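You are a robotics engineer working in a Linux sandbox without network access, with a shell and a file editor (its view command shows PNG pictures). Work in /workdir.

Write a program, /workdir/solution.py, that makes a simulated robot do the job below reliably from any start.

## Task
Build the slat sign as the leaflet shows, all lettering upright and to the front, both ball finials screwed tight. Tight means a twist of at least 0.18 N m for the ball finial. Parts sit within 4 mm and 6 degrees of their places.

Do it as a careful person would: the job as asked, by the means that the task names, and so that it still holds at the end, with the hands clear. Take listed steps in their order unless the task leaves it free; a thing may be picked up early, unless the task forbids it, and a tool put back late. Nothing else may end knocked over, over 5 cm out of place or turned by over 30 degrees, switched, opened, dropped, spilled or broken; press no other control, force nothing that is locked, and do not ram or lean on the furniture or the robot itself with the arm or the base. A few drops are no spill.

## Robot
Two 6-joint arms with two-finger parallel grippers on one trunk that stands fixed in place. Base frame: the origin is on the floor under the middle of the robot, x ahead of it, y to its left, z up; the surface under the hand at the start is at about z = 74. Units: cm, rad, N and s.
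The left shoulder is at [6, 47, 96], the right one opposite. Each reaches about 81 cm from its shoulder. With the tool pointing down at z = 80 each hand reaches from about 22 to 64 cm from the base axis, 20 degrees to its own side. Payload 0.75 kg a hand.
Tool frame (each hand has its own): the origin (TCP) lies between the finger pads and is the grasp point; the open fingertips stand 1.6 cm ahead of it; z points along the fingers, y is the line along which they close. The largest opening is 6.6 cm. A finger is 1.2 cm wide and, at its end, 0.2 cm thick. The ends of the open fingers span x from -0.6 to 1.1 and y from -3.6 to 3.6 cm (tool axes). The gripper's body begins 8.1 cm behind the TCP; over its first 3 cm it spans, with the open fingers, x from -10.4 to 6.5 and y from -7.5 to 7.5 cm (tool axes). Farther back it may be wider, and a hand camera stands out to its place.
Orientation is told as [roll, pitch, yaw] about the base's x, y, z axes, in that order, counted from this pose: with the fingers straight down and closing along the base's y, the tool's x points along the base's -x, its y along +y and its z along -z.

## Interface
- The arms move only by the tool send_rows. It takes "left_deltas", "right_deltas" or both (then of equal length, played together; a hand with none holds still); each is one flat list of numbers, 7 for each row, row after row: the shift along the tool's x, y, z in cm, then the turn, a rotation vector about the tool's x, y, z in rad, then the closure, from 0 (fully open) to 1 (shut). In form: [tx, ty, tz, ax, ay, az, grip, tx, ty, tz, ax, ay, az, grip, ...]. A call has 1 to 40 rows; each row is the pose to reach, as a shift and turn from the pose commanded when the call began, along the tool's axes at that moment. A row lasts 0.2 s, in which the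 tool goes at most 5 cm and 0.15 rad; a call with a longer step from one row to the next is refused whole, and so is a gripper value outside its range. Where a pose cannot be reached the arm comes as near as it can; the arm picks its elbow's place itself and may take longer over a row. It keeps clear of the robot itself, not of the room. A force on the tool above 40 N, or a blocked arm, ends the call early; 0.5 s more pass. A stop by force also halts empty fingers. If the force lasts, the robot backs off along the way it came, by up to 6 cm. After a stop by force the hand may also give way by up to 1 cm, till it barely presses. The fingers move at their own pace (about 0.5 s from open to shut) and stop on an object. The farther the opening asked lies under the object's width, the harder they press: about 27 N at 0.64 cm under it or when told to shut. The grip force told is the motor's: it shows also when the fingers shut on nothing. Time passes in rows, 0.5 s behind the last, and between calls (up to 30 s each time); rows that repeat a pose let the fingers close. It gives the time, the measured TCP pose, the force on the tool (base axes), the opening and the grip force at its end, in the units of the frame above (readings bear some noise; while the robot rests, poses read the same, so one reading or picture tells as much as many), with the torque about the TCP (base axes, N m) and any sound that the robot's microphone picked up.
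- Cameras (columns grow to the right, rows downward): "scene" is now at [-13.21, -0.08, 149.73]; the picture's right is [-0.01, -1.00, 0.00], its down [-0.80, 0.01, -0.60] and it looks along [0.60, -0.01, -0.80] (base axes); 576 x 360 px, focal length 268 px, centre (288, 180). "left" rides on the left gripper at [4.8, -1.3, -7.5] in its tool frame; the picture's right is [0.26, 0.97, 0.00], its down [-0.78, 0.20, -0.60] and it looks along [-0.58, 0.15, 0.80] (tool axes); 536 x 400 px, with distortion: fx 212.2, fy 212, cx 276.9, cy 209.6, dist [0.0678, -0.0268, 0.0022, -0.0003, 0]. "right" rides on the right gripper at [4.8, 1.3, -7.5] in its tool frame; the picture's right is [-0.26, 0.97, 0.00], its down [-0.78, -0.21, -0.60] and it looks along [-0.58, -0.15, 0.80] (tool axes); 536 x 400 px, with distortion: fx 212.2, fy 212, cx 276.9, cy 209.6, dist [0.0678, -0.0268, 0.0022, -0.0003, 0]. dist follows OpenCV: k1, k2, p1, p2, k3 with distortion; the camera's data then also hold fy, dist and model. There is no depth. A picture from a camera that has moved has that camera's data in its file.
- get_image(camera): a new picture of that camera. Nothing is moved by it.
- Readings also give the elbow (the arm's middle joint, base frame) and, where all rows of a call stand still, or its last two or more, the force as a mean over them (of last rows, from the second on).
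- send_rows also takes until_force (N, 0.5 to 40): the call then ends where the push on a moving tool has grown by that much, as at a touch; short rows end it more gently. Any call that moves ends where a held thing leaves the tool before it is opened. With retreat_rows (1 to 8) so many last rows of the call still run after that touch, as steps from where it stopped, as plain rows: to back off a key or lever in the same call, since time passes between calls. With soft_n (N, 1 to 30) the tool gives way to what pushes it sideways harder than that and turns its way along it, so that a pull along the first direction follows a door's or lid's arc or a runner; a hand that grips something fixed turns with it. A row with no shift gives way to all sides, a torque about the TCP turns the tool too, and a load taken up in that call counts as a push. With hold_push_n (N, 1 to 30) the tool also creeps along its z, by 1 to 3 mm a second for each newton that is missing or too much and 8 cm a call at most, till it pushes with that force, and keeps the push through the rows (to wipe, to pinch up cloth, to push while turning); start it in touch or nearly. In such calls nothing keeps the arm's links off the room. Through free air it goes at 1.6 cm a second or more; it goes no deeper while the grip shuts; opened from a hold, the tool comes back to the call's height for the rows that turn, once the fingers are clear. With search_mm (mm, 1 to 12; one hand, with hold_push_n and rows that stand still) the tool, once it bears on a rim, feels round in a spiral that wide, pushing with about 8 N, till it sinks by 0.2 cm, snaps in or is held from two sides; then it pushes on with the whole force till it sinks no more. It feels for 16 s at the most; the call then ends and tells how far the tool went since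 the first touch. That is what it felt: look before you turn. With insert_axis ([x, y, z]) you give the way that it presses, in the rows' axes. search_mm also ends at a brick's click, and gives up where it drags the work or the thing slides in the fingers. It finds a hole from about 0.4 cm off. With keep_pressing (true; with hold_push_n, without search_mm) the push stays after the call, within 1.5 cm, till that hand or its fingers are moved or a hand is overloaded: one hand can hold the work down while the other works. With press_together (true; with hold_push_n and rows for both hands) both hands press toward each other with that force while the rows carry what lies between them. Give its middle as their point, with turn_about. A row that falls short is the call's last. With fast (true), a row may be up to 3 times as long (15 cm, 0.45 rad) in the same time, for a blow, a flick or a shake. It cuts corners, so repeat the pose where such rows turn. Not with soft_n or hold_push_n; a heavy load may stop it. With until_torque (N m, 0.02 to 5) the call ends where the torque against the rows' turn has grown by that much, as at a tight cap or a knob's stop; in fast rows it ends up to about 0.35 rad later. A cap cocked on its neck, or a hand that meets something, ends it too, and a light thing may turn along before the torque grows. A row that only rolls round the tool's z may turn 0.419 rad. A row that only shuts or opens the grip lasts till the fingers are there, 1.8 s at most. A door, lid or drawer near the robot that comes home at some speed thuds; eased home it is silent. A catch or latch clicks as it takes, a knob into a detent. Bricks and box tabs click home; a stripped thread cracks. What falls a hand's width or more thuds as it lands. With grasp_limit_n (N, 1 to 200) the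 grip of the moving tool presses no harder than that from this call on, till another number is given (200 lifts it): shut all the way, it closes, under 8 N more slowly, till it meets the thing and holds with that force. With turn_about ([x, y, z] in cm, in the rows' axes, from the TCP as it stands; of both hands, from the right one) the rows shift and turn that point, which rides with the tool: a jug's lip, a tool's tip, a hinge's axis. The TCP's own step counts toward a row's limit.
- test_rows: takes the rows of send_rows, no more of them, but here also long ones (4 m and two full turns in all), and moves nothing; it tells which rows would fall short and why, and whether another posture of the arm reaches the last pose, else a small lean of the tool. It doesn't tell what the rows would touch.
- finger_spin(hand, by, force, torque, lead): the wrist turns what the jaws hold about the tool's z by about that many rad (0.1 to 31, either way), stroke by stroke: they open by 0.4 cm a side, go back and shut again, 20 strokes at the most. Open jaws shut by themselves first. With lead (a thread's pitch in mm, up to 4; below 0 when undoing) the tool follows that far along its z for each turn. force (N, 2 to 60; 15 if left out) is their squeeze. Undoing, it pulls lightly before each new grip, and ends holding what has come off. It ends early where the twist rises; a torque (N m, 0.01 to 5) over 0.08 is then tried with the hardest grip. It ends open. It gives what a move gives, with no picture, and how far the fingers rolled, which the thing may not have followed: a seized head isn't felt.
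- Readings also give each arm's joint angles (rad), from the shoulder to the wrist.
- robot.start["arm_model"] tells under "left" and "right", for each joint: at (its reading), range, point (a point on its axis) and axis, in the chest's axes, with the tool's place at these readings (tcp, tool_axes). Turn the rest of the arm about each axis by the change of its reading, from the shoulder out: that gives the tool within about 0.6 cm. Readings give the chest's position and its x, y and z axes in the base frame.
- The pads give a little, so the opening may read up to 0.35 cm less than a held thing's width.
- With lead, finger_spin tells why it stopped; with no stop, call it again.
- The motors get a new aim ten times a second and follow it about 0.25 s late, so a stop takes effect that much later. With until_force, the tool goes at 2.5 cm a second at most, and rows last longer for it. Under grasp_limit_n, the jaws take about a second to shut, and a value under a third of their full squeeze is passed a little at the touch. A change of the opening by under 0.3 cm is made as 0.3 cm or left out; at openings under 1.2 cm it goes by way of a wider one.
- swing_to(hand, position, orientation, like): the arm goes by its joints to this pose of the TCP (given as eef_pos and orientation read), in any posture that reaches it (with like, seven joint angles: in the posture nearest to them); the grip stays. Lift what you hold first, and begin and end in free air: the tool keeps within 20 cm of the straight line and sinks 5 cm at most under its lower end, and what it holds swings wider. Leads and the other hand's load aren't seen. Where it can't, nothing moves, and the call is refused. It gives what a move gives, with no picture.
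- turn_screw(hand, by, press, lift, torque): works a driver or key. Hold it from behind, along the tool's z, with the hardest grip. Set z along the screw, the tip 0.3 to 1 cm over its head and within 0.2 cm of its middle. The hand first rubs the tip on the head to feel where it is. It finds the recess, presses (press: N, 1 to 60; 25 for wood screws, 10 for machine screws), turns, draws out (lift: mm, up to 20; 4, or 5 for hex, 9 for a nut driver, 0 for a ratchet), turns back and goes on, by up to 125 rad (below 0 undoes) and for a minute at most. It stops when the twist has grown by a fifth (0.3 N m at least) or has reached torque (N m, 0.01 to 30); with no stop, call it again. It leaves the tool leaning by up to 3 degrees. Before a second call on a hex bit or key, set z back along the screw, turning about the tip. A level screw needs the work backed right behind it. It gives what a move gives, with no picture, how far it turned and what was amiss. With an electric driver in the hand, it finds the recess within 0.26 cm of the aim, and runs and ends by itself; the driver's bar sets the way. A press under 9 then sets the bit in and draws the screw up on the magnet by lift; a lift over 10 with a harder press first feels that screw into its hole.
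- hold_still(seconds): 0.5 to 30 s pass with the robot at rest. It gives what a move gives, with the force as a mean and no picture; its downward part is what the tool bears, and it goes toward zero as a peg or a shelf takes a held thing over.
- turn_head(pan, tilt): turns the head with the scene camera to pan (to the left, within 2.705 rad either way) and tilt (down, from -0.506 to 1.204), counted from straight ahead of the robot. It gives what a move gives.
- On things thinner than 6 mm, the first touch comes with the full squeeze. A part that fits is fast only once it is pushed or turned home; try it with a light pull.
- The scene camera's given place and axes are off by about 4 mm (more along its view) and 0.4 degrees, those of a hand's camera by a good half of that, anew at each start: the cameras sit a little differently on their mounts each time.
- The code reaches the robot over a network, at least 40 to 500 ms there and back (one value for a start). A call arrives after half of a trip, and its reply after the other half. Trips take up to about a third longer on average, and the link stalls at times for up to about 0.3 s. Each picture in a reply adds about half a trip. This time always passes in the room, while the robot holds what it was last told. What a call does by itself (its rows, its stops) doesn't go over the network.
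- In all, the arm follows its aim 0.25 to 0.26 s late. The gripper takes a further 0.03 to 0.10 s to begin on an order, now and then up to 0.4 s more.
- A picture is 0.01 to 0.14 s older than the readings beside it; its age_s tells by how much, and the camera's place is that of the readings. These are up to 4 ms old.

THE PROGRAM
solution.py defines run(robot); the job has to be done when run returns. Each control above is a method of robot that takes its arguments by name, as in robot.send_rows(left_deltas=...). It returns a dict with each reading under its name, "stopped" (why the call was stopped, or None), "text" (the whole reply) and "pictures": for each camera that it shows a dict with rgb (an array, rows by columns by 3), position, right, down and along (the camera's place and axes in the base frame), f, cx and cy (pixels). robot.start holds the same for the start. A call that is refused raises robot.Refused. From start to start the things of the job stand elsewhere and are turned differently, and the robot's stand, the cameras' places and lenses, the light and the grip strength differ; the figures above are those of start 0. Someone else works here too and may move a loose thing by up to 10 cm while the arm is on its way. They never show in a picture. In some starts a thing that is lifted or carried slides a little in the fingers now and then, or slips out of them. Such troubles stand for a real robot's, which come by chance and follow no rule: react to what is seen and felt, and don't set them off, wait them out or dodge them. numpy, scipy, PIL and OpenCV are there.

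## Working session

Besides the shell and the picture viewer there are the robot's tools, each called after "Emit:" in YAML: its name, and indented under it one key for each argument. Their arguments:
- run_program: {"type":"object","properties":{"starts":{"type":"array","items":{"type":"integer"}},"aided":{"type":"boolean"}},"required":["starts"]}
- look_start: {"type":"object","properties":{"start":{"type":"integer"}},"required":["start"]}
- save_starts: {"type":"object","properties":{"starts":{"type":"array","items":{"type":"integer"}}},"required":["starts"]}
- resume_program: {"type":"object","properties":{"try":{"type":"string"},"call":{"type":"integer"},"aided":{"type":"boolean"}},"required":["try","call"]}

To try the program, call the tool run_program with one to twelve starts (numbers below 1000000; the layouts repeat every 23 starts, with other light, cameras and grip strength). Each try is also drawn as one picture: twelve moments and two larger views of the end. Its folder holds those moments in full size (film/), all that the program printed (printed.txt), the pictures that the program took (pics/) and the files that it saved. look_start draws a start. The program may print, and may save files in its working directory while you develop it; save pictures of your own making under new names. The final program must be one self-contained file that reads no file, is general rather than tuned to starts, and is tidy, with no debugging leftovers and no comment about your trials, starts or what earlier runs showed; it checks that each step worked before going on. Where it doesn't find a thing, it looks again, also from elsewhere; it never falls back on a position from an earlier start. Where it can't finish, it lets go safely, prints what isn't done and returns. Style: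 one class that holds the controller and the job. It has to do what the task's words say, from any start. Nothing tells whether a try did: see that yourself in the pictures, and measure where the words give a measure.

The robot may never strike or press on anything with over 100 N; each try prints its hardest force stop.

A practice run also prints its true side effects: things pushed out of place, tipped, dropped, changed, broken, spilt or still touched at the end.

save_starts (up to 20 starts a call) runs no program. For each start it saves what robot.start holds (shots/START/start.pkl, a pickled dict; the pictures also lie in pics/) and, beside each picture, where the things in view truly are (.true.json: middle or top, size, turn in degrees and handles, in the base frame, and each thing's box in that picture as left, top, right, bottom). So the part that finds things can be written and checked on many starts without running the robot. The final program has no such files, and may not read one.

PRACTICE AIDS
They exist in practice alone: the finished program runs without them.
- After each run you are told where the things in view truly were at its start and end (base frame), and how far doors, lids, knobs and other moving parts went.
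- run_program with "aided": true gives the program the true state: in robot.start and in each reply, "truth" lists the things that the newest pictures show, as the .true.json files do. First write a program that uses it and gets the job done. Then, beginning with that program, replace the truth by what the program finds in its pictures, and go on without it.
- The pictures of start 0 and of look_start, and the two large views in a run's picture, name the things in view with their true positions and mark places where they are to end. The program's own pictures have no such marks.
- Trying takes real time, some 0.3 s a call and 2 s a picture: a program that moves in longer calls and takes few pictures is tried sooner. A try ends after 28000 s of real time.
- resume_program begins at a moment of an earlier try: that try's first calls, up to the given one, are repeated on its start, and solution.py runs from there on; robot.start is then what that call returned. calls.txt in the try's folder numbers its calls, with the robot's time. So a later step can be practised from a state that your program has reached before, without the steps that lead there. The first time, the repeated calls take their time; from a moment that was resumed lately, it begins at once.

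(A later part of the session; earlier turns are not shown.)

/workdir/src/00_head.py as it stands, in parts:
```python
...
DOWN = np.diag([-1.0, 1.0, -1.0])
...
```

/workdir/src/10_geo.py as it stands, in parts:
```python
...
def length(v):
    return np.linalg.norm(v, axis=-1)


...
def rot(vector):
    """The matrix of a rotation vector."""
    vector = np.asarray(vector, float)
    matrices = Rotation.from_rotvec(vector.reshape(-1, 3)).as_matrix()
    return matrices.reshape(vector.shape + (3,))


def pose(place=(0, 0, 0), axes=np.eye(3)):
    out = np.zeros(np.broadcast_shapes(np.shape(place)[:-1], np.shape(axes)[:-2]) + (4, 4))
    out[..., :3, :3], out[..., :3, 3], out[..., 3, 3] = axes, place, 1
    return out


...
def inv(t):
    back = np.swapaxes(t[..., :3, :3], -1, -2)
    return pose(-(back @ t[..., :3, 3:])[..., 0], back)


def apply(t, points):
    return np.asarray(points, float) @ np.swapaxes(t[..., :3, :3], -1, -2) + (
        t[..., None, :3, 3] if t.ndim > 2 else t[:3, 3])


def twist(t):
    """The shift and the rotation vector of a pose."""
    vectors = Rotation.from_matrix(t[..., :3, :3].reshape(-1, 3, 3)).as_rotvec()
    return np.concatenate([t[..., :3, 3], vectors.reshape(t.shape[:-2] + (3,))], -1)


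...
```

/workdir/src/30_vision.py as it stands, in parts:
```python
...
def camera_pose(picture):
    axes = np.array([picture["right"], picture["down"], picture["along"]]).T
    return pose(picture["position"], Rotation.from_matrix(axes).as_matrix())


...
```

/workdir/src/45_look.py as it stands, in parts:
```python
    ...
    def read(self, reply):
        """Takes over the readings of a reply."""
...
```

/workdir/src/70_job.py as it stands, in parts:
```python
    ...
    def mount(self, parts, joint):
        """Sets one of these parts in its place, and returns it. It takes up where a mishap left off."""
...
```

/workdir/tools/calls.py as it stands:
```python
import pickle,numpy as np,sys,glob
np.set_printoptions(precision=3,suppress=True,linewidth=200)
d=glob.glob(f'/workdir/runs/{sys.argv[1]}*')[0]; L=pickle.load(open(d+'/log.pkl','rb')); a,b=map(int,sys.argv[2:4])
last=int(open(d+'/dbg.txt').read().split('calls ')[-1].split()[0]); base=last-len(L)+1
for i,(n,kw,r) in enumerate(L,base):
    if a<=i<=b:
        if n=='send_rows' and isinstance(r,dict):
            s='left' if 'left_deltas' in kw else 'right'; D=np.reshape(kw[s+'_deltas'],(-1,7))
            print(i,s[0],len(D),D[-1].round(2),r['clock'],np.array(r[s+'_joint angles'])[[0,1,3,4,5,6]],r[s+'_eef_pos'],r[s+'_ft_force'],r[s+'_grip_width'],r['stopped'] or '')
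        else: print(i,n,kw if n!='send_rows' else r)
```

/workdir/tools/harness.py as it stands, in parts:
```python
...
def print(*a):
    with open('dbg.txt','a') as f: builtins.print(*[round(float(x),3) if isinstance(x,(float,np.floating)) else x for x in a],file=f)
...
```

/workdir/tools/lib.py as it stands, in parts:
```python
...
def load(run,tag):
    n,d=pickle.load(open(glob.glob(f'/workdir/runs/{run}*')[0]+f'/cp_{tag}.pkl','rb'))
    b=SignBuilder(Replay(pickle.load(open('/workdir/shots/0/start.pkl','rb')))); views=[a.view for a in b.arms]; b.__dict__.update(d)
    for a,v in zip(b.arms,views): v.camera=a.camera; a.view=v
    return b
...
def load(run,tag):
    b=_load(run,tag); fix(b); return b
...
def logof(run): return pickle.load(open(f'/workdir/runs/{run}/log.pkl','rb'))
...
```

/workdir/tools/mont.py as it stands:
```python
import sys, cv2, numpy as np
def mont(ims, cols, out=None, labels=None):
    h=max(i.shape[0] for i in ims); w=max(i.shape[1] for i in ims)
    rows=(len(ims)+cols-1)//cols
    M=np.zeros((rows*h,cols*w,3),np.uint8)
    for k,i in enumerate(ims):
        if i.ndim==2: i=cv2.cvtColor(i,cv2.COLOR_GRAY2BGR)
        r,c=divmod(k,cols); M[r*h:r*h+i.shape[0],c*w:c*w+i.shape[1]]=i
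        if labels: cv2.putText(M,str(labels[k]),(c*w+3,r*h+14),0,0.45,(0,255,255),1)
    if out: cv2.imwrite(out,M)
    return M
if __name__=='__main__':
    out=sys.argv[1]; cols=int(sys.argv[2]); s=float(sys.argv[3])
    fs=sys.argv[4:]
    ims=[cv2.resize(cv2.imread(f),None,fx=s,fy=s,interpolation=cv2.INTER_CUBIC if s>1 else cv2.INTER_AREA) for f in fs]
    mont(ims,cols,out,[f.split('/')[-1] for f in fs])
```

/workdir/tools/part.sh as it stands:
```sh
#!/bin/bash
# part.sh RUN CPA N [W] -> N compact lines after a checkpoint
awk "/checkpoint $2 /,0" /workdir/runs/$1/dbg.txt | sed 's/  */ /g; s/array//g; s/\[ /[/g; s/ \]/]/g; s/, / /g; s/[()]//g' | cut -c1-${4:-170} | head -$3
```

```bash
cd /workdir && cat > tmp/g4.py <<'E'
exec(open('/workdir/tools/lib.py').read())
np.set_printoptions(precision=3,suppress=True,linewidth=200)
for run in sys.argv[1:]:
  L=logof(run); st=L[0][2]
  for n,side in (('left',1),('right',-1)):
    T=lambda r:pose(r[n+'_eef_pos'],Rotation.from_euler('xyz',r[n+'_orientation']).as_matrix()@DOWN)
    last=st; A=[];Yv=[];Yr=[];S=[];still=0
    lens=inv(T(st))@camera_pose(st['pictures'][n])
    for i,(name,kw,r) in enumerate(L):
        if name=='get_image':
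            if kw['camera']==n:
                c=camera_pose(r['pictures'][n]); l=T(last)@lens
                A.append(np.c_[T(last)[:3,:3],np.eye(3)]); Yv.append((c-l)[:3,3]); Yr.append(twist(c@inv(l))[3:]); S.append(still)
        elif n+'_eef_pos' in r: last=r; still=not any(k.startswith(n) for k in kw)
    A=np.array(A); S=np.array(S,bool); Yv=np.array(Yv); Yr=np.array(Yr)
    c=np.linalg.lstsq(np.concatenate(A[S]),np.concatenate(Yv[S]),rcond=None)[0]; e=length(Yv-A@c)
    d=np.linalg.lstsq(np.concatenate(A[S]),np.concatenate(Yr[S]),rcond=None)[0]; f=length(Yr-A@d)*1e3
    print(run,n,'L',lens[:3,3]+c[:3],twist(pose(axes=rot(d[:3]))@lens)[3:],'b',c[3:],'still',np.percentile(e[S],[50,90,100]),'moved',np.percentile(e[~S],[50,90,99,100]),np.percentile(f[~S],[50,90,100]).round(1))
E
python tmp/g4.py 045_start16 045_start20 045_start17 045_start7 045_start1 045_start19; sed -n 1,80p tools/harness.py
```

```text
045_start16 left L [ 4.764 -1.263 -7.503] [-0.543 -0.419  1.264] b [0.011 0.061 0.038] still [0.027 0.045 0.061] moved [0.025 0.043 0.079 0.101] [1.  2.  7.1]
045_start16 right L [ 4.768  1.266 -7.502] [-0.448 -0.583  1.759] b [0.112 0.099 0.08 ] still [0.026 0.038 0.073] moved [0.025 0.041 0.069 0.151] [1.1 1.7 5.8]
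045_start20 left L [ 4.687 -1.233 -7.38 ] [-0.544 -0.418  1.264] b [ 0.012 -0.046  0.028] still [0.028 0.042 0.058] moved [0.029 0.048 0.069 0.081] [1.  1.6 4.6]
045_start20 right L [ 4.765  1.265 -7.507] [-0.448 -0.582  1.759] b [-0.053 -0.118  0.068] still [0.025 0.042 0.053] moved [0.027 0.045 0.081 0.111] [1.1 1.7 4.9]
045_start17 left L [ 4.765 -1.267 -7.501] [-0.544 -0.419  1.264] b [0.047 0.043 0.042] still [0.023 0.041 0.063] moved [0.03  0.052 0.15  0.24 ] [1.1 2.1 8.7]
045_start17 right L [ 4.772  1.263 -7.514] [-0.448 -0.582  1.759] b [0.151 0.02  0.076] still [0.025 0.038 0.045] moved [0.025 0.048 0.13  0.234] [1.  1.7 4.7]
045_start7 left L [ 4.767 -1.263 -7.501] [-0.544 -0.418  1.264] b [0.043 0.044 0.036] still [0.025 0.04  0.066] moved [0.024 0.044 0.069 0.084] [1.1 2.1 7.3]
045_start7 right L [ 4.769  1.257 -7.499] [-0.448 -0.583  1.759] b [0.141 0.021 0.072] still [0.026 0.037 0.042] moved [0.029 0.046 0.086 0.258] [1.1 1.7 8.6]
045_start1 left L [ 4.777 -1.264 -7.503] [-0.544 -0.418  1.264] b [-0.056 -0.025  0.025] still [0.028 0.049 0.079] moved [0.03  0.051 0.084 0.11 ] [ 1.   1.9 10.2]
045_start1 right L [ 4.774  1.265 -7.504] [-0.448 -0.583  1.759] b [-0.129  0.046  0.069] still [0.021 0.039 0.056] moved [0.026 0.043 0.184 0.611] [1.  1.7 9.5]
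045_start19 left L [ 4.767 -1.266 -7.503] [-0.544 -0.419  1.264] b [-0.065 -0.013  0.037] still [0.026 0.041 0.056] moved [0.026 0.043 0.061 0.104] [1.1 1.8 7.6]
045_start19 right L [ 4.765  1.263 -7.505] [-0.448 -0.582  1.759] b [-0.13   0.082  0.079] still [0.024 0.038 0.062] moved [0.027 0.042 0.079 0.173] [1.1 1.6 7.4]
import pickle, time, traceback, os, glob
np.set_printoptions(precision=2, suppress=True, linewidth=200)
import builtins
def print(*a):
    with open('dbg.txt','a') as f: builtins.print(*[round(float(x),3) if isinstance(x,(float,np.floating)) else x for x in a],file=f)
class Recorder:
    def __init__(s, robot):
        s.robot=robot; s.start=robot.start; s.Refused=robot.Refused; s.log=[('start',{},robot.start)]; s.truth={}; s.base=0
    def __getattr__(s, name):
        f=getattr(s.robot,name)
        def call(**kw):
            try: r=f(**kw)
            except s.Refused as e:
                s.log.append((name,kw,'REFUSED '+str(e))); print('#',s.n(),name,'REFUSED',e); raise
            c=dict(r)
            if r.get('pictures'): c['pictures']={k:{**p,'rgb':cv2.imencode('.png',np.asarray(p['rgb']))[1]} for k,p in r['pictures'].items()}
            s.log.append((name,kw,c))
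            if r.get('truth'): s.truth=r['truth']
            if r.get('stopped'): print('#',s.n(),name,'STOPPED',r['stopped'])
            extra=[l for l in r.get('text','').split('\n') if l and 'allow a turn' not in l and not l.startswith(('clock','left_','right_','chest','head pan','taken','stops so far','stopped in'))]
            if extra: print('#',s.n(),name,' | '.join(extra)[:400])
            return r
        return call
    def n(s): return s.base+len(s.log)-1
def state(b):
    d={k:v for k,v in b.__dict__.items() if k not in('robot','view','reply') and not callable(v)}
    for a in b.arms: a.view.light=a.view.rgb=a.view.image=a.view.oriented=a.view.tints=None
    return d
def save(b,tag):
    pickle.dump((b.robot.n(),state(b)),open(f'cp_{tag}.pkl','wb')); print('== checkpoint',tag,'call',b.robot.n(),'cpu',round(time.process_time()))
def load(robot,run,tag):
    n,d=pickle.load(open(f'/workdir/runs/{run}/cp_{tag}.pkl','rb'))
    b=SignBuilder(SimpleNamespace(start=pickle.load(open('/workdir/shots/0/start.pkl','rb'))))
    views=[a.view for a in b.arms]; fresh=b.nodes; b.__dict__.update(d); b.robot=robot; robot.base=n
    for a,v in zip(b.arms,views):
        if a.view is None: a.view=v; v.camera=a.camera
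    for old,new in zip(b.nodes,fresh):
        if old.name=="other kits": old.shape=surroundings_shape(b.slat_rack.world[1,3]+11); continue
        old.shape=new.shape; old.probes=new.probes; old.colour=old.colour or new.colour
        for k,v in new.__dict__.items():
            if k in('holds','stances') or not hasattr(old,k): setattr(old,k,v)
    b.racks=[b.post_rack,b.slat_rack,b.spacer_rack,b.star_rack]
    if 'part' not in d: b.part=b.foot
    for a in b.arms: a.hold=getattr(a,'hold',None)
    return b
def trace_views(b):
    """Saves an overlay of each hand picture after the fit."""
    inner=b.observe
    def observe(view,nodes,search=True,**kw):
        out=inner(view,nodes,search,**kw); s=2
        im=cv2.resize(view.rgb[:,:,::-1].astype(np.uint8),None,fx=s,fy=s,interpolation=cv2.INTER_CUBIC)
        nodes=[n for n in nodes if len(n.shape.edges) and among(n,b.things())]
        m=marks_of(view,nodes,b.blockers()) if nodes else None
        if m is not None and len(m.owner):
            for p,o in zip(trace(view,m)[0],m.owner): cv2.circle(im,tuple((((p+.5)*s-.5)*16).astype(int)),6,(255,255,0) if among(nodes[o],out) else (255,0,255),-1,cv2.LINE_AA,4)
        cv2.imwrite(f'v{b.robot.n():04d}.jpg',im,[cv2.IMWRITE_JPEG_QUALITY,88])
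        return out
    b.observe=observe
def run(robot):
    r=robot if getattr(robot,'replay',False) is True else Recorder(robot); t0=time.process_time()
    try: main(r)
    except Exception: print(traceback.format_exc()[-1200:]); builtins.print(traceback.format_exc()[-200:])
    finally:
        print('calls',r.n(),'cpu',round(time.process_time()-t0))
        if r is not robot: pickle.dump(r.log,open('log.pkl','wb'))
def tru(robot,name,k=0):
    t=[t for t in robot.truth if t['name']==name] if robot.truth else []
    return (t[k]['centre'],t[k].get('yaw')) if len(t)>k else None
def xyt(T): return np.r_[T[:3,3],yaw_of(T)/DEG]
def upto(b,n):
    inner=b.steps
    b.steps=lambda: itertools.islice(inner(),n)
    b.assemble()
```

```bash
cd /workdir && cat > tmp/g5.py <<'E'
exec(open('/workdir/tools/lib.py').read())
np.set_printoptions(precision=3,suppress=True,linewidth=200)
for run in sys.argv[1:]:
  for tag in ('survey','12'):
    try: n,d=pickle.load(open(f'/workdir/runs/{run}/cp_{tag}.pkl','rb'))
    except Exception as e: continue
    out=[]
    for a,r in zip(d['arms'],([-0.5437,-0.4185,1.264],[-0.448,-0.5825,1.759])):
        Ln=pose((4.768,-1.265*a.side,-7.503),rot(r)); t=twist(a.mount.rest@inv(Ln)); s=np.sqrt(np.diag(d['cov'])[a.mount.slot])
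        out+=[a.name,(a.mount.rest-Ln)[:3,3],(t[3:]*1e3).round(1),'start',(a.lens-Ln)[:3,3]]
    print(run,tag,*out,s)
E
python tmp/g5.py 045_start{16,20,17,7,1,19,9,10}
```

```text
045_start16 survey left [ 0.068 -0.206 -0.325] [-0.2 -2.3  0.7] start [-0.017  0.079 -0.04 ] right [-0.227 -0.169  0.223] [ 0.5  0.8 -0.8] start [-0.122  0.083 -0.06 ] [0.043 0.048 0.041 0.003 0.004 0.003]
045_start16 12 left [ 0.081 -0.204 -0.338] [-0.8 -3.9  1.4] start [-0.017  0.079 -0.04 ] right [-0.221 -0.179  0.209] [-0.2 -1.3 -2. ] start [-0.122  0.083 -0.06 ] [0.021 0.024 0.024 0.001 0.002 0.002]
045_start20 survey left [ 0.458  0.021 -0.031] [-2.3  3.9 -0.1] start [-0.101 -0.028  0.104] right [ 0.101  0.034 -0.411] [-1.8  1.7 -2.1] start [ 0.042 -0.132 -0.069] [0.044 0.048 0.04  0.003 0.004 0.003]
045_start20 12 left [ 0.401  0.057 -0.504] [-0.4  3.3  4.4] start [-0.101 -0.028  0.104] right [ 0.126  0.038 -0.402] [-0.2  0.5 -2.9] start [ 0.042 -0.132 -0.069] [0.021 0.023 0.023 0.001 0.002 0.002]
045_start17 survey left [-0.278 -0.045 -0.027] [0.2 1.  1.6] start [-0.03   0.053 -0.014] right [-0.011  0.162 -0.139] [ 0.1  3.  -0.2] start [-0.142  0.012 -0.093] [0.044 0.045 0.037 0.003 0.004 0.003]
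045_start17 12 left [-0.264 -0.045 -0.021] [-1.  -0.5  2.6] start [-0.03   0.053 -0.014] right [-0.007  0.184 -0.158] [ 1.8 -0.6  1.1] start [-0.142  0.012 -0.093] [0.022 0.022 0.023 0.001 0.002 0.002]
045_start7 survey left [-0.064  0.018  0.113] [-4.5  1.1  2.1] start [-0.05   0.021  0.004] right [-0.255 -0.101 -0.106] [ 0.8  1.5 -0.6] start [-0.142  0.032 -0.104] [0.043 0.047 0.04  0.003 0.004 0.003]
045_start7 12 left [-0.045  0.025  0.148] [-4.6 -1.7  2.9] start [-0.05   0.021  0.004] right [-0.266 -0.083 -0.147] [2.1 0.3 0.4] start [-0.142  0.032 -0.104] [0.021 0.023 0.023 0.001 0.002 0.002]
045_start1 survey left [ 0.004  0.082 -0.188] [-1.7 -0.7  0.3] start [ 0.021 -0.017 -0.04 ] right [-0.26  -0.003  0.091] [ 1.3  1.7 -2.5] start [ 0.133  0.028 -0.074] [0.043 0.045 0.037 0.003 0.004 0.003]
045_start1 12 left [ 0.027  0.093 -0.153] [-1.7 -1.8  1.7] start [ 0.021 -0.017 -0.04 ] right [-0.256  0.03   0.081] [ 3.9  4.4 -0.6] start [ 0.133  0.028 -0.074] [0.021 0.024 0.024 0.001 0.002 0.002]
045_start19 survey left [ 0.248 -0.115 -0.461] [4.  1.8 0.4] start [ 0.074  0.011 -0.031] right [-0.003  0.072 -0.014] [ 2.3  2.3 -0.3] start [ 0.121  0.078 -0.062] [0.044 0.045 0.036 0.003 0.004 0.003]
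045_start19 12 left [ 0.271 -0.096 -0.436] [5.7 1.7 1.1] start [ 0.074  0.011 -0.031] right [0.014 0.108 0.052] [3.3 5.  3.6] start [ 0.121  0.078 -0.062] [0.02  0.022 0.022 0.001 0.002 0.002]
045_start9 survey left [ 0.164 -0.073  0.004] [-2.3  3.5 -0.9] start [-0.05  -0.049 -0.022] right [-0.132 -0.084 -0.103] [-4.   2.5 -1.6] start [-0.038 -0.146 -0.084] [0.044 0.053 0.046 0.004 0.004 0.003]
045_start9 12 left [ 0.172 -0.078  0.026] [-2.1  3.4 -1.7] start [-0.05  -0.049 -0.022] right [-0.129 -0.066 -0.099] [-1.2  2.1 -1.1] start [-0.038 -0.146 -0.084] [0.021 0.024 0.024 0.001 0.002 0.002]
045_start10 survey left [-0.179 -0.013 -0.18 ] [-0.6 -0.2  2. ] start [ 0.033  0.021 -0.001] right [-0.027 -0.086 -0.304] [ 1.5 -5.   0.9] start [-0.012  0.102 -0.085] [0.044 0.048 0.04  0.003 0.004 0.003]
045_start10 12 left [-0.156 -0.014 -0.15 ] [-1.  -1.6  2.1] start [ 0.033  0.021 -0.001] right [-0.013 -0.086 -0.331] [ 1.  -7.2  0.8] start [-0.012  0.102 -0.085] [0.021 0.024 0.024 0.001 0.002 0.002]
```

```bash
cd /workdir && cp -r src old/src_ctx10 && python tools/steps.py 045_start22 | cut -c1-260; tools/part.sh 045_start22 3 70 200
```

```text
== 045_start22
survey @18 s0 
clear @94 s0 cross rail left !!24 the cross rail is not where it was cross rail left finial right finial left
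haul @138 s0 
1 @218 s0 post left in 1 [-0.09] in 2 [1.01] dn0.2 af0.0/1
2 @262 s1 post left in 1 [0.84] dn0.3 af0.0/1
3 @380 s2 spacer right in 0 [-1.04 5.98] !!309 a move is out of reach !!324 a part lay askew in the hand spacer right in 0 [0.89 2.21] dn0.1 af0.1/1
fail @468 s3 green slat left in 0 [4.16 -0.57] in 1 [2.72 0.04] !!431 a move is out of reach !!432 the green slat slipped out (433 thud, thud) !!450 no hand can take the green slat to its place !!456 no hand can take the green slat to its place !!462 no hand c
== checkpoint 3 call 380 cpu 109
plan green slat left [3. 0. 1.7 0. 2.79 0.] 22.793
# 385 near green slat 11 3 [0.91 0.92 0.87 0.78 0.81] [111 117 84 35 154]
# 387 near green slat 4.5 1 [0.86 0.86 0.79 0.75 0.75] [89 74 72 70 116]
take green slat left short [0.02 -0.05 0.05] width 0.68 33.2
# 392 held 0.68 [0.26 -0.01 1.64 -0. 0.01 0.] 0 [0.67] [42]
# 394 seen 2 [[-0.06 -0.15 24.2] [-0.09 -0.02 25.14]] [2.58 1.36 2.2] 3 [0.7  0.  0.74] [48 0 42]
vantage [1.17 1.9] [1 20 55 180 18]
# 398 seen 3 [[-0.03 -0.16 24.2] [-0.07 -0.01 25.36]] [1.09 0.8 0.4] 2 [0.81 0.82 0.76] [113 198 130]
# 402 seen 2 [[0.1 -0.14 20.59] [0.05 -0.06 21.82]] [1.2 0.89 0.81] 1 [0.67 0.  0.73] [47 0 24]
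# 403 seen 3 [[0.1 -0.14 20.57] [0.06 -0.05 21.8]] [0.97 0.73 0.38] 1 [0.75 0.81 0.76] [260 198 129]
# 408 seen 2 [[0.03 -0.05 20.76] [-0.01 -0.09 21.99]] [1.1 0.88 0.54] 0 [0.69 0.  0.72] [42 0 27]
# 409 seen 3 [[0.04 -0.04 20.76] [-0.01 -0.09 21.98]] [0.99 0.73 0.36] 0 [0.78 0.82 0.76] [261 201 129]
 path [-0.18 0.17 -0.45] [2.7 -5.2 2.0]
 path [-0.24 0.19 -0.14] [4.5 -5.9 3.5]
 path [0.03 0.02 0.07] [4.8 -7.2 0.6]
 path [-0.21 0.11 -0.18] [2.6 -4.8 1.2]
 suspect ['grasp'] [177 172 127] [0.38 0.8 0.72] [0.72 0.81 0.72] [[-0.08 -0.  0.08 0.02 -0.22 0.]]
# 414 seen 3 [[0.77 0.12 13.74] [0.09 0.32 18.47]] [0.93 0.99 0.68] 1 [0.7  0.81 0.73] [189 183 125]
in 0 [4.16 -0.57]
vantage [1.01 1.79] [2 120 55 90 23]
# 418 seen 3 [[0.68 0.35 21.82] [0.0 0.12 26.54]] [0.98 0.65 0.58] 3 [0.91 0.84 0.71] [121 175 158]
# 425 seen 2 [[0.07 -0.02 20.72] [0.03 0.04 21.93]] [1.3 0.88 1.11] 0 [0.72 0.  0.74] [39 0 13]
# 426 seen 3 [[0.03 -0.03 20.71] [-0.01 0.05 21.89]] [0.96 0.6 0.55] 1 [0.91 0.84 0.7] [203 174 159]
 path [-0.03 -0.01 0.63] [5.6 -11.3 2.1]
 path [0.01 -0.01 0.2] [5.5 -8.2 2.1]
 path [-0.01 0.1 0.38] [6.0 -11.6 3.1]
 path [-0.1 0.26 -0.27] [4.6 -8.6 5.1]
# 431 seen 3 [[0.38 0.09 15.18] [0.16 -0.04 17.86]] [1.15 0.7 0.89] 19 [0.77 0.83 0.69] [125 145 156]
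in 1 [2.72 0.04]
# 431 TROUBLE a move is out of reach
== checkpoint trouble431 call 431 cpu 122
# 432 TROUBLE the green slat slipped out
== checkpoint trouble432 call 432 cpu 122
# 433 send_rows heard: thud thud
 option 1.0 0.547 False [60.38 -3.35 74. 0. -0. -0.24]
 option 0.922 0.489 False [61.68 -6.04 74. 0. 0. -0.22]
 option 0.828 0.548 False [63.06 -5.83 74. -0. 0. -0.25]
 option 0.669 0.683 False [62.2 -6.12 74.4 -1.56 0.21 -0.21]
 option 0.558 0.707 True [62.15 -6.17 74.52 -1.56 0.19 -0.23]
 option 0.552 0.699 False [62.16 -6.14 74.4 -1.56 0.21 -0.21]
 option 0.669 0.665 False [62.98 -2.92 74.4 1.56 -0.17 -0.17]
 option 0.558 0.71 True [62.88 -3.4 74.64 1.61 -0.24 -0.18]
 option 0.552 0.665 False [62.94 -2.92 74.4 1.56 -0.17 -0.17]
 option 0.916 0.59 False [61.76 -5.06 73.77 -0.78 0.11 -0.24]
 option 0.787 0.592 False [60.73 -4.97 74.58 -0.78 0.13 -0.22]
 option 0.72 0.628 True [64.34 -6.27 74.59 -0.7 0.38 0.03]
 option 0.916 0.726 False [62.12 -4.03 73.99 0.78 -0.12 -0.23]
 option 0.787 0.719 False [61.19 -3.91 74.66 0.78 -0.09 -0.24]
 option 0.72 0.697 True [64.45 -4.67 74.43 0.81 -0.09 -0.25]
 suspect ['hand' 'hand' 'green slat'] [94] [0.64] [0.76] [[-0. 0. 0. 0. -0. 0.] [-0.01 0.2  -0.22 -0.01 0.  -0.] [0.28 -0.64 -0.77 -0.  0.01 -0.02]]
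# 450 sought green slat [66.08 -4.42 69.94 0.77 -0.19 -0.22] None
# 450 TROUBLE no hand can take the green slat to its place
== checkpoint trouble450 call 450 cpu 126
 suspect ['hand' 'hand' 'green slat'] [152] [0.53] [0.64] [[0. -0. -0. -0. 0. -0.] [-0.03 0.23 0.03 -0.  0.01 -0.01] [0.27 -0.44 -0.49 -0.  -0.  -0.02]]
# 456 sought green slat [65.32 -4.18 70.38 0.77 -0.17 -0.23] None
# 456 TROUBLE no hand can take the green slat to its place
== checkpoint trouble456 call 456 cpu 127
# 462 sought green slat [64.94 -3.89 70.5 0.78 -0.13 -0.24] None
# 462 TROUBLE no hand can take the green slat to its place
== checkpoint trouble462 call 462 cpu 127
 option 0.889 0.592 False [62.34 -5.62 74. -0. 0. -0.26]
 option 0.889 0.562 False [62.57 -3.68 74. -0. 0. -0.26]
 option 0.889 0.567 False [62.57 -3.68 74. -0. 0. -0.26]
 option 0.748 0.86 False [61.97 -5.84 74.4 -1.56 0.2 -0.2]
 option 0.663 0.869 True [62.06 -5.9 74.8 -1.57 0.25 -0.14]
 option 0.59 0.842 False [61.97 -5.84 74.4 -1.56 0.2 -0.2]
 option 0.748 0.857 False [62.7 -3.03 74.4 1.56 -0.2 -0.2]
 option 0.663 0.85 True [62.82 -3.26 75.42 1.36 -0.1 -0.26]
 option 0.59 0.833 False [62.7 -3.03 74.4 1.56 -0.2 -0.2]
```

```bash
cd /workdir && ls runs/045_start22 | head -30; ls runs/045_start22/film; tools/part.sh 045_start22 2 40 200; python tools/calls.py 045_start22 405 440 | cut -c1-220
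```

```text
calls.txt
cp_1.pkl
cp_2.pkl
cp_3.pkl
cp_clear.pkl
cp_fail.pkl
cp_haul.pkl
cp_survey.pkl
cp_trouble24.pkl
cp_trouble309.pkl
cp_trouble324.pkl
cp_trouble431.pkl
cp_trouble432.pkl
cp_trouble450.pkl
cp_trouble456.pkl
cp_trouble462.pkl
cp_trouble468.pkl
dbg.txt
film
film.png
log.pkl
pics
printed.txt
solution.py
v0000.jpg
v0004.jpg
v0006.jpg
v0008.jpg
v0010.jpg
v0013.jpg
00_0s.png
01_42s.png
02_92s.png
03_135s.png
04_194s.png
05_289s.png
06_408s.png
07_564s.png
08_779s.png
09_916s.png
10_1025s.png
11_1118s.png
== checkpoint 2 call 262 cpu 70
plan spacer right [-3. 0. 0.15 -3.09 0. 0.55] 31.128
# 267 near spacer 11 2 [0.88 0.92 0.97 0.97 0.98] [39 146 160 178 155]
# 269 near spacer 4.5 1 [0.77 0.95 0.96 0.7  0.68] [71 113 117 90 65]
take spacer right short [-0.02 -0.06 0.09] width 0.68 33.5
# 276 held 0.68 [0.25 -0. 1.59 0.01 -0.01 0.] 0 [0.77] [46]
# 278 seen 2 [[-0.08 0.1 26.16] [-0.12 0.05 25.03]] [2.4 1.19 1.37] 2 [0.71 0.74 0.] [47 66 0]
vantage [2.23 2.57] [0 340 55 180 14]
# 282 seen 3 [[-0.1 0.19 26.06] [-0.14 -0.23 24.97]] [0.57 0.86 0.48] 6 [0.78 0.78 0.82] [112 138 183]
# 286 seen 2 [[-0.2 -0.03 22.79] [-0.24 0.04 21.54]] [0.93 0.71 0.86] 0 [0.63 0.86 0.] [51 45 0]
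# 287 seen 3 [[-0.08 -0.05 22.77] [-0.12 -0.01 21.52]] [0.4 0.68 0.42] 4 [0.69 0.78 0.83] [188 139 186]
# 289 seen 2 [[-0.09 -0.02 22.84] [-0.14 0.0 21.57]] [0.65 0.62 0.52] 0 [0.68 0.86 0.] [49 44 0]
# 290 seen 3 [[-0.09 -0.04 22.83] [-0.13 -0.01 21.57]] [0.34 0.62 0.38] 1 [0.68 0.79 0.83] [188 138 186]
# 292 seen 2 [[-0.1 -0.01 22.9] [-0.15 0.02 21.62]] [0.63 0.57 0.51] 0 [0.66 0.85 0.] [49 44 0]
# 293 seen 3 [[-0.09 -0.02 22.88] [-0.14 -0.0 21.61]] [0.33 0.58 0.37] 1 [0.72 0.79 0.82] [188 138 188]
# 296 seen 2 [[-0.15 0.07 22.71] [-0.2 0.07 21.38]] [0.64 0.54 0.53] 0 [0.67 0.87 0.] [48 45 0]
# 297 seen 3 [[-0.13 0.07 22.72] [-0.18 0.07 21.4]] [0.33 0.56 0.36] 1 [0.69 0.79 0.84] [187 137 189]
 path [-0.12 -0.09 -0.79] [1.7 2.6 2.0]
 path [-0.22 -0.2 -0.66] [1.2 1.6 5.1]
 path [-0.09 -0.25 -0.38] [3.8 6.6 3.9]
 path [-0.04 0. 0.02] [1.2 1.2 2.0]
 suspect ['grasp'] [102 137 167] [0.25 0.81 0.8] [0.75 0.81 0.83] [[-0.27 -0.  0.04 0.02 -0.36 0.]]
# 302 seen 3 [[0.44 0.06 19.74] [-1.1 0.09 12.72]] [0.83 0.89 0.55] 1 [0.76 0.81 0.82] [143 138 170]
in 0 [-1.04 5.98]
vantage [1.71 5.28] [2 240 55 270 23]
# 306 seen 3 [[0.42 0.01 29.89] [-1.07 0.05 22.96]] [1.11 0.81 0.49] 1 [0.57 0.74 0.75] [15 152 171]
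 suspect ['hand' 'hand' 'foot'] [39 13 0] [0.73 0.51 0.] [0.73 0.65 0.] [[0.01 -0.  -0.  -0.  -0.  -0.] [0.15 -0.01 0.02 -0.  0.  -0.] [-0.14 0.01 0.  0.  0.  -0.]]
# 308 seen 2 [[0.2 0.05 22.73] [0.17 -0.0 21.68]] [1.98 0.9 1.27] 2 [0.73 0.67 0.] [43 12 0]
# 309 seen 3 [[0.29 -0.01 22.83] [0.25 -0.09 21.71]] [0.63 0.68 0.71] 3 [0.48 0.73 0.74] [113 152 169]
# 309 TROUBLE a move is out of reach
== checkpoint trouble309 call 309 cpu 92
# 317 sought foot [33.18 -1.25 74. -0. 0. -1.58] None
set spacer [34. -40. 74. -60.] [33.81 -40.08 74. -59.79]
# 324 TROUBLE a part lay askew in the hand
== checkpoint trouble324 call 324 cpu 94
# 330 sought spacer [33.81 -40.03 74. -0. 0. -1.04] None
plan spacer right [-3. 0. 0.15 -3.09 0. 0.55] 29.095
# 333 near spacer 11 1 [0.78 0.76 0.74 0.89] [113 121 77 45]
# 335 near spacer 4.5 0 [0.69 0.66 0.72 0.85] [89 77 81 52]
take spacer right short [-0. 0.01 0.16] width 0.68 33.1
405 l 5 [ 0.05 -0.    0.04  0.    0.    0.    1.  ] 926.7 [ 1.009  0.548  0.927  0.199  1.312 -0.592] [33.41, -3.65, 103.11] [0.0, -0.6, -0.8] 0.68 
406 l 5 [0.02 0.03 0.04 0.   0.   0.   1.  ] 928.3 [ 1.009  0.548  0.916  0.197  1.312 -0.588] [33.49, -3.77, 103.42] [0.6, -2.0, 0.3] 0.68 
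407 l 5 [-0.04 -0.04  0.01  0.    0.    0.    1.  ] 929.9 [ 1.009  0.546  0.925  0.197  1.312 -0.588] [33.4, -3.68, 103.16] [-2.4, 3.7, -2.4] 0.68 
408 get_image {'camera': 'left'}
409 get_image {'camera': 'right'}
410 l 10 [0.93 0.19 1.63 0.   0.   0.   1.  ] 933.7 [ 1.007  0.546  0.979  0.202  1.253 -0.606] [33.57, -3.84, 101.6] [2.7, -5.2, 2.0] 0.68 
411 l 8 [ 0.15 -0.61  1.87  0.    0.    0.    1.  ] 935.9 [ 1.011  0.546  1.033  0.204  1.187 -0.606] [33.63, -4.15, 100.12] [4.5, -5.9, 3.5] 0.68 
412 l 5 [ 0.78  0.48 -0.64  0.    0.    0.    1.  ] 937.4 [ 1.005  0.532  1.07   0.209  1.187 -0.62 ] [33.39, -3.46, 99.55] [4.8, -7.2, 0.6] 0.68 
413 l 7 [ 0.31 -0.51  1.78  0.    0.    0.    1.  ] 939.4 [ 1.007  0.532  1.11   0.208  1.133 -0.62 ] [33.6, -3.57, 98.43] [2.6, -4.8, 1.2] 0.68 
414 get_image {'camera': 'right'}
415 l 17 [-2.96  1.11 -7.09  0.    0.    0.    1.  ] 945.6 [ 1.002  0.555  0.806  0.201  1.412 -0.583] [33.54, -3.42, 106.38] [-5.2, 8.1, -4.3] 0.68 
416 r 27 [12.56 20.04 -3.91 -1.1  -0.76  1.39  0.  ] 953.1 [ 0.648 -0.072  1.45  -0.07   1.88  -1.157] [31.43, -29.43, 112.26] [-1.2, -1.1, -2.6] 6.6 
417 r 27 [-17.08 -15.41   3.44  -0.94  -0.59   1.03   0.  ] 959.0 [0.476 0.682 0.826 0.983 1.81  0.054] [42.51, -9.99, 106.34] [-6.3, -3.1, -1.3] 6.6 
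418 get_image {'camera': 'right'}
419 l 25 [ 0.83 -0.9   3.08  0.01  0.21 -0.01  1.  ] 965.2 [ 1.045  0.798  0.429  0.08   1.721 -0.497] [33.53, -3.74, 103.29] [-2.5, 6.7, -1.4] 0.68 
420 l 5 [ 0.15  0.2  -0.02  0.    0.    0.    1.  ] 966.8 [ 1.047  0.801  0.429  0.08   1.716 -0.497] [33.56, -3.87, 103.11] [1.7, -1.8, 0.1] 0.68 
421 l 5 [ 0.   -0.02  0.04  0.    0.    0.    1.  ] 968.4 [ 1.047  0.813  0.422  0.08   1.717 -0.496] [33.56, -3.98, 102.63] [3.4, -7.2, 1.9] 0.68 
422 l 5 [-0.06 -0.01 -0.06  0.    0.    0.    1.  ] 970.0 [ 1.047  0.812  0.426  0.08   1.717 -0.496] [33.52, -3.96, 102.53] [3.1, -7.0, 2.7] 0.68 
423 l 6 [0.   0.04 0.   0.   0.   0.   1.  ] 971.8 [ 1.047  0.812  0.431  0.08   1.716 -0.497] [33.55, -3.95, 102.43] [4.3, -7.9, 1.8] 0.68 
424 l 6 [0.01 0.   0.04 0.   0.   0.   1.  ] 973.6 [ 1.047  0.812  0.405  0.08   1.728 -0.496] [33.55, -3.93, 103.13] [1.8, -4.1, 1.3] 0.68 
425 get_image {'camera': 'left'}
426 get_image {'camera': 'right'}
427 l 10 [0.47 0.27 1.51 0.   0.   0.   1.  ] 977.4 [ 1.047  0.773  0.571  0.08   1.621 -0.506] [33.56, -4.0, 100.46] [5.6, -11.3, 2.1] 0.68 
428 l 4 [-0.41 -0.66  1.28  0.    0.    0.    1.  ] 978.8 [ 1.052  0.766  0.609  0.079  1.581 -0.503] [33.52, -4.3, 99.71] [5.5, -8.2, 2.1] 0.68 
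429 l 4 [0.93 0.62 0.13 0.   0.   0.   1.  ] 980.2 [ 1.047  0.738  0.677  0.08   1.546 -0.515] [33.54, -3.83, 99.22] [6.0, -11.6, 3.1] 0.68 
430 l 6 [0.25 0.   1.38 0.   0.   0.   1.  ] 982.0 [ 1.045  0.717  0.74   0.084  1.485 -0.522] [33.61, -3.98, 98.52] [4.6, -8.6, 5.1] 0.68 
431 get_image {'camera': 'right'}
432 l 28 [ 56.49   8.44 -13.42   0.01   0.79  -0.7    1.  ] 989.3 [ 0.086  0.218  1.625 -0.445  1.613 -0.77 ] [42.19, 52.53, 98.83] [4.9, -5.0, -0.6] 0.14 
433 l 2 [0.   0.   0.   0.   0.   0.   0.61] 990.5 [ 0.054  0.215  1.625 -0.466  1.614 -0.759] [41.96, 54.04, 99.11] [4.4, -0.7, -1.3] 2.62 
434 l 9 [-2.08  0.13 -4.2   0.    0.    0.    0.61] 992.9 [ 0.12   0.269  1.449 -0.454  1.749 -0.744] [44.05, 51.11, 102.02] [-0.5, 0.5, 0.3] 2.62 
435 l 25 [ 15.34 -13.92   1.35   0.31  -0.43  -0.86   0.61] 998.4 [-0.262 -0.569  2.051 -0.042  1.649 -0.264] [24.09, 52.67, 107.22] [2.5, 0.7, 2.0] 2.62 
436 r 20 [ 17.72  -8.49 -16.84   0.5   -0.37   0.24   0.  ] 1003.0 [ 0.079  0.019  1.475  0.469  1.709 -0.093] [40.26, -35.32, 110.35] [5.9, 0.8, 2.5] 6.6 
437 r 20 [ 18.48 -12.75  -2.78   0.47  -0.1    0.25   0.  ] 1007.6 [-0.271 -0.576  2.051  0.019  1.627 -0.229] [24.76, -51.81, 107.34] [2.5, -0.4, 2.2] 6.6 
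438 l 29 [-13.85   2.9   -4.91   0.46   0.12  -2.59   0.61] 1014.0 [-0.41  -0.253  1.679  0.243  1.489  2.217] [37.56, 55.52, 111.97] [-2.2, -1.7, -1.7] 2.62 
439 l 2 [0. 0. 0. 0. 0. 0. 0.] 1015.1 [-0.412 -0.251  1.679  0.243  1.489  2.225] [37.59, 55.54, 111.95] [-3.4, -1.9, -2.7] 6.6 
440 get_image {'camera': 'left'}
```

```bash
cd /workdir && python tools/mont.py tmp/m.jpg 3 0.55 runs/045_start22/v0297.jpg runs/045_start22/v0302.jpg runs/045_start22/v0409.jpg runs/045_start22/v0414.jpg runs/045_start22/v0426.jpg runs/045_start22/v0431.jpg
```

```text
(no output)
```

View /workdir/tmp/m.jpg

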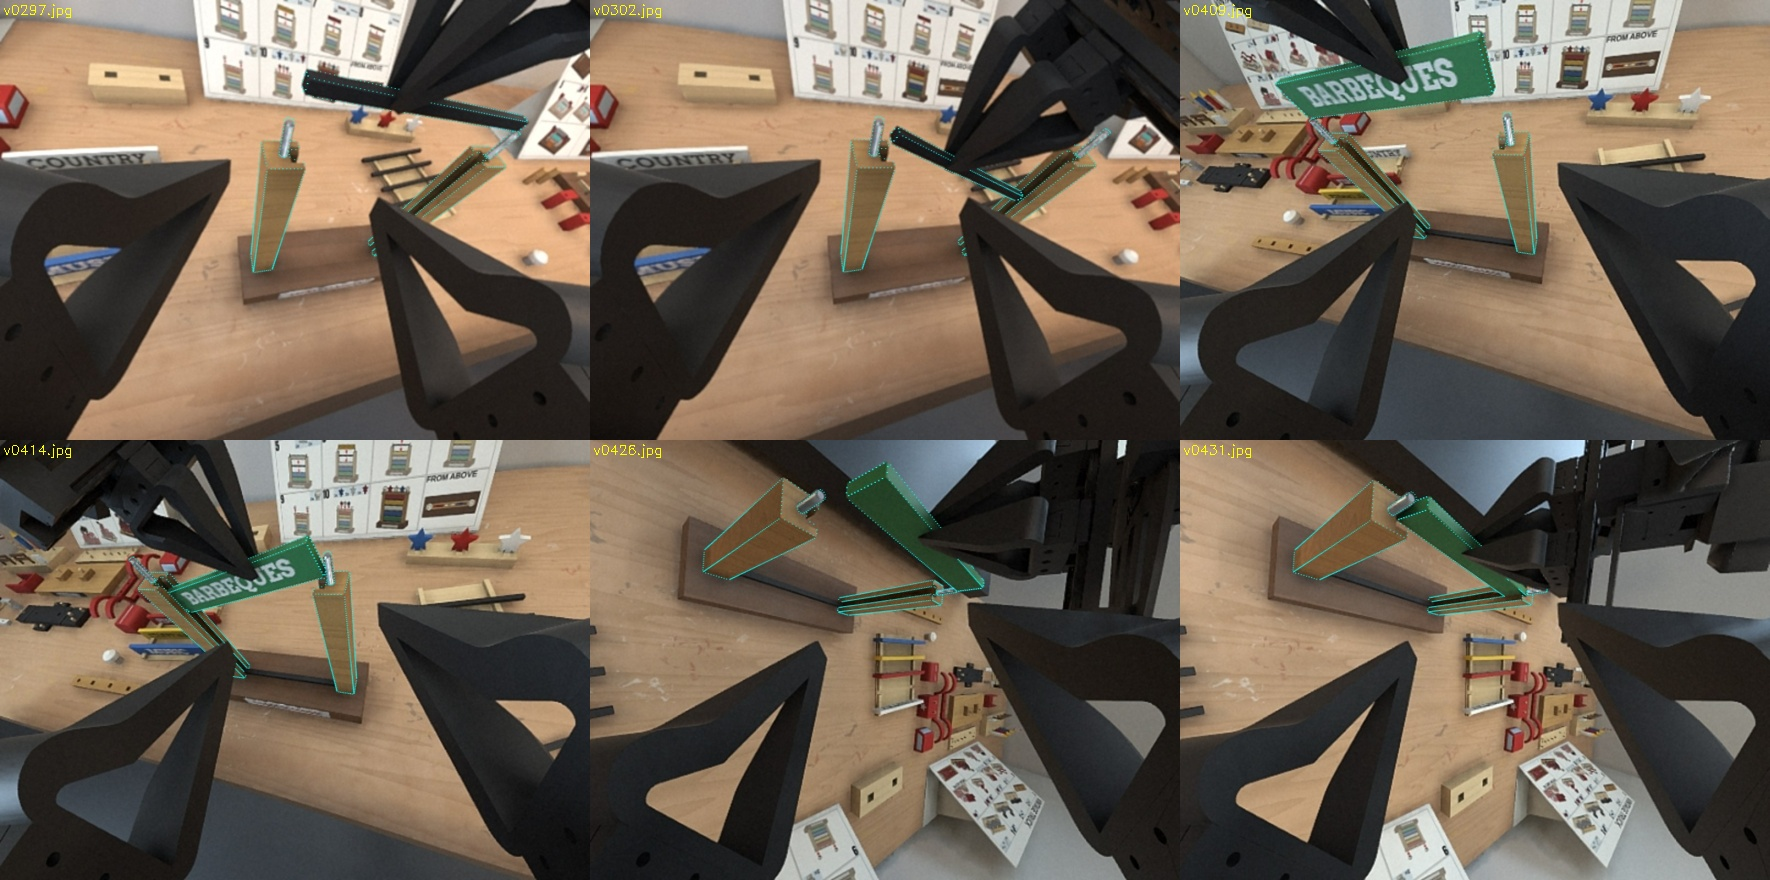

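```bash
cd /workdir && cat > tmp/g6.py <<'E'
exec(open('/workdir/tools/lib.py').read())
np.set_printoptions(precision=2,suppress=True,linewidth=200)
for run in sys.argv[1:]:
  out=[]
  for tag in range(2,14):
    try: n,d=pickle.load(open(f'/workdir/runs/{run}/cp_{tag}.pkl','rb'))
    except Exception as e: continue
    P=[apply(inv(d['foot'].world)@p.world,18.7*Z) for p in d['posts']]
    out.append(abs(P[0][0]-P[1][0])-17.8)
  print(run,np.array(out))
E
python tmp/g6.py 045_start{22,16,20,17,7,1,19,9,10,12,18,21}; W=150 python tools/steps.py 045_start{16,20,17,7,1,19,9,10,12,18,21} | grep -E "^==|slat|spacer" | grep -vE "in 0 \[[^]]*\] dn" | cut -c1-200
```

```text
045_start22 [-0.22  0.1 ]
045_start16 [-0.03  0.18  0.15  0.34  0.21  0.17  0.11  0.1   0.12  0.16  0.21  0.04]
045_start20 [-0.2   0.    0.07  0.08  0.11  0.19  0.16  0.17  0.14  0.17  0.1   0.05]
045_start17 [0.02 0.15 0.21 0.18 0.1  0.09 0.14 0.14 0.1  0.04 0.11 0.11]
045_start7 [0.03 0.02 0.07 0.19 0.1  0.1  0.09 0.08 0.09 0.02 0.03 0.08]
045_start1 [0.09 0.16 0.14 0.16 0.19 0.21 0.16 0.18 0.23 0.21 0.23 0.08]
045_start19 [ 0.06  0.07 -0.04  0.07 -0.02  0.03 -0.08  0.1   0.07  0.1   0.14  0.08]
045_start9 [ 0.22  0.1   0.1   0.18  0.13  0.11  0.13  0.15  0.1   0.11  0.13 -0.  ]
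045_start10 [ 0.09  0.12  0.02  0.05 -0.01  0.12  0.12  0.13  0.09  0.16  0.09  0.06]
045_start12 [-0.07  0.11  0.06  0.13  0.16  0.06  0.06  0.08  0.06  0.15  0.07  0.16]
045_start18 [0.12 0.14 0.02 0.08 0.07 0.08 0.11 0.09 0.11 0.15 0.17 0.1 ]
045_start21 [-0.03  0.27  0.13  0.07 -0.02  0.09  0.15  0.16  0.11  0.14  0.09  0.08]
== 045_start16
5 @436 s2 spacer right in 0 [-0.35 3.29] in 1 [0.93 2.33] dn0.1 af0.2/1
7 @565 s4 spacer right in 1 [1.75 -0.18] in 2 [0.89 2.56] dn0.4 af0.2/1
== 045_start20
== 045_start17
12 @701 s0 red slat left in 0 [2.34 -0.07] in 1 [2.06 -0.13] in 2 [2. 0.93] dn0.2 af0.1/1
== 045_start7
5 @479 s8 spacer right in 0 [-0.18 3.39] in 1 [0.38 1.66] in 2 [0.95 2.4] dn0.4 af0.1/1
== 045_start1
== 045_start19
9 @714 s9 spacer right in 0 [-0.7 3.27] in 1 [-0.09 2.95] in 2 [-0.37 4.54] !!640 the spacer turned in the hand !!655 a part lay askew in the hand spacer right 
11 @814 s3 spacer right in 0 [3.03 -0.26] in 1 [0.89 2.4] dn0.3 af0.1/0
== 045_start9
10 @637 s0 yellow slat left in 0 [2.94 -0.48] in 1 [2.21 1.18] dn0.1 af0.1/0
== 045_start10
== 045_start12
8 @538 s2 white slat left in 1 [1.97 0.93] dn0.1 af0.1/1
== 045_start18
6 @547 s2 blue slat left in 0 [1.91 0.39] in 1 [1.82 0.84] dn0.1 af0.0/0
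== 045_start21
8 @555 s1 white slat left in 0 [1.59 0.05] in 1 [1.85 0.98] dn0.1 af0.1/1
10 @645 s2 yellow slat left in 0 [1.69 -0.04] in 1 [1.77 0.96] dn0.1 af0.1/1
```

```bash
cd /workdir && W=420 python tools/steps.py 045_start{10,9,18,20,1,19} | grep -E "^==|star|finial|rail" | grep -v "^clear"
```

```text
== 045_start10
13 @728 s0 cross rail right in 0 [0.55 0.62] dn0.4 af0.0/1
on13 @767 s1 finial left in 1 [0.33] dn0.0 af0.0/0
on14 @1545 s72 finial right in 2 [-0.01] in 3 [0.11] in 4 [-0.] in 5 [0.08] in 6 [-0.01] in 8 [0.02] in 9 [0.05] in 10 [-0.03] in 11 [0.09] !!1288 the finial does not go in in 1 [0.1] in 2 [0.11] in 4 [0.03] in 5 [0.01] in 7 [-0.] in 8 [0.15] dn0.1 af0.1/0
16 @2912 s114 red star right in 11 [0.16] !!2094 the red star does not go in in 3 [-0.03] in 8 [0.24] !!2485 the red star does not go in in 1 [0.14] in 2 [0.14] in 3 [-0.06] !!2847 the red star does not go in in 1 [0.73] dn0.4 af0.1/2
fail @3151 s7 white star right !!3012 the white star and its place do not show !!3041 the white star and its place do not show !!3069 the white star and its place do not show !!3097 the white star and its place do not show !!3124 the white star and its place do not show !!3151 the white star and its place do not show
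== 045_start9
13 @849 s2 cross rail right in 2 [1.94 0.57] dn0.9 af0.1/0
on13 @1147 s41 finial left in 1 [-0.05] in 3 [-0.04] in 5 [-0.02] in 6 [-0.03] in 7 [0.03] in 8 [-0.07] in 9 [0.25] dn0.2 af0.1/0
on14 @1396 s6 finial right in 1 [0.39] dn0.1 af0.0/0
16 @1838 s15 red star right in 5 [0.95] dn0.1 af0.1/1
fail @2398 s19 white star right !!2216 the white star does not go in !!2281 the white star and its place do not show !!2312 the white star and its place do not show !!2341 the white star and its place do not show !!2369 the white star and its place do not show !!2398 the white star and its place do not show
== 045_start18
13 @820 s0 cross rail right in 0 [1.32 1.18] dn0.1 af0.1/0
on13 @857 s2 finial left in 1 [0.36] dn0.1 af0.1/0
on14 @1261 s26 finial right in 1 [0.07] in 3 [0.05] in 4 [0.03] in 6 [0.02] in 7 [0.06] in 8 [-0.15] in 9 [0.17] dn0.1 af0.1/0
16 @1572 s13 red star right in 3 [0.66] dn0.2 af0.1/1
fail @1812 s6 white star right in 1 [0.03] !!1681 the white star and its place do not show !!1707 the white star and its place do not show !!1733 the white star and its place do not show !!1760 the white star and its place do not show !!1786 the white star and its place do not show !!1812 the white star and its place do not show
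== 045_start20
13 @1150 s1 cross rail right in 0 [1.12 1.08] dn0.2 af0.1/0
on13 @1200 s0 finial left in 1 [0.3] dn0.0 af0.0/0
on14 @1450 s4 finial right in 1 [0.35] dn0.0 af0.0/0
16 @1758 s2 red star right in 1 [0.07] in 3 [1.17] dn0.1 af0.2/1
17 @1824 s2 white star right in 1 [1.03] dn0.1 af0.1/1
18 @1889 s7 blue star right in 1 [0.99] dn0.1 af0.1/1
== 045_start1
13 @916 s4 cross rail right in 0 [0.18 2.21] in 1 [0.29 2.2] in 3 [0.14 0.11] in 4 [0.19 0.17] in 6 [-0. 0.03] in 7 [1.08 1.02] dn0.2 af0.1/0
on13 @985 s3 finial left in 1 [0.01] in 2 [0.33] dn0.1 af0.0/0
on14 @1871 s104 finial right in 3 [0.02] !!1552 the finial does not go in !!1604 the finial and its place do not show in 4 [-0.07] in 8 [0.08] in 9 [-0.07] in 10 [0.09] in 11 [0.12] dn0.3 af0.1/0
16 @2468 s21 red star right in 11 [1.] dn0.1 af0.1/1
17 @2686 s14 white star right in 5 [-0.06] in 7 [0.93] dn0.1 af0.1/0
18 @3925 s193 blue star right in 9 [-0.15] in 10 [-0.09] in 11 [-0.1] !!3021 the blue star does not go in !!3333 the blue star does not go in !!3656 the blue star does not go in in 9 [0.42] dn0.2 af0.1/1
== 045_start19
13 @925 s1 cross rail right in 0 [0.15 0.03] in 1 [0.83 0.9] dn0.2 af0.1/0
on13 @1025 s3 finial left in 1 [0.01] in 2 [-0.01] in 3 [-0.] in 4 [0.01] in 5 [0.33] dn0.1 af0.1/0
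on14 @1337 s23 finial right in 1 [0.01] in 2 [0.] in 3 [0.06] in 4 [0.05] in 5 [0.06] in 6 [0.05] in 7 [0.38] dn0.1 af0.1/0
16 @1639 s19 red star right in 2 [0.92] dn0.2 af0.1/1
17 @2230 s110 white star right !!1948 the white star does not go in in 8 [-0.06] in 10 [0.08] in 11 [0.92] dn0.1 af0.1/1
18 @2438 s25 blue star right in 5 [-0.06] in 7 [0.14] in 8 [-0.05] in 9 [0.25] in 10 [0.51] dn0.1 af0.1/2
```

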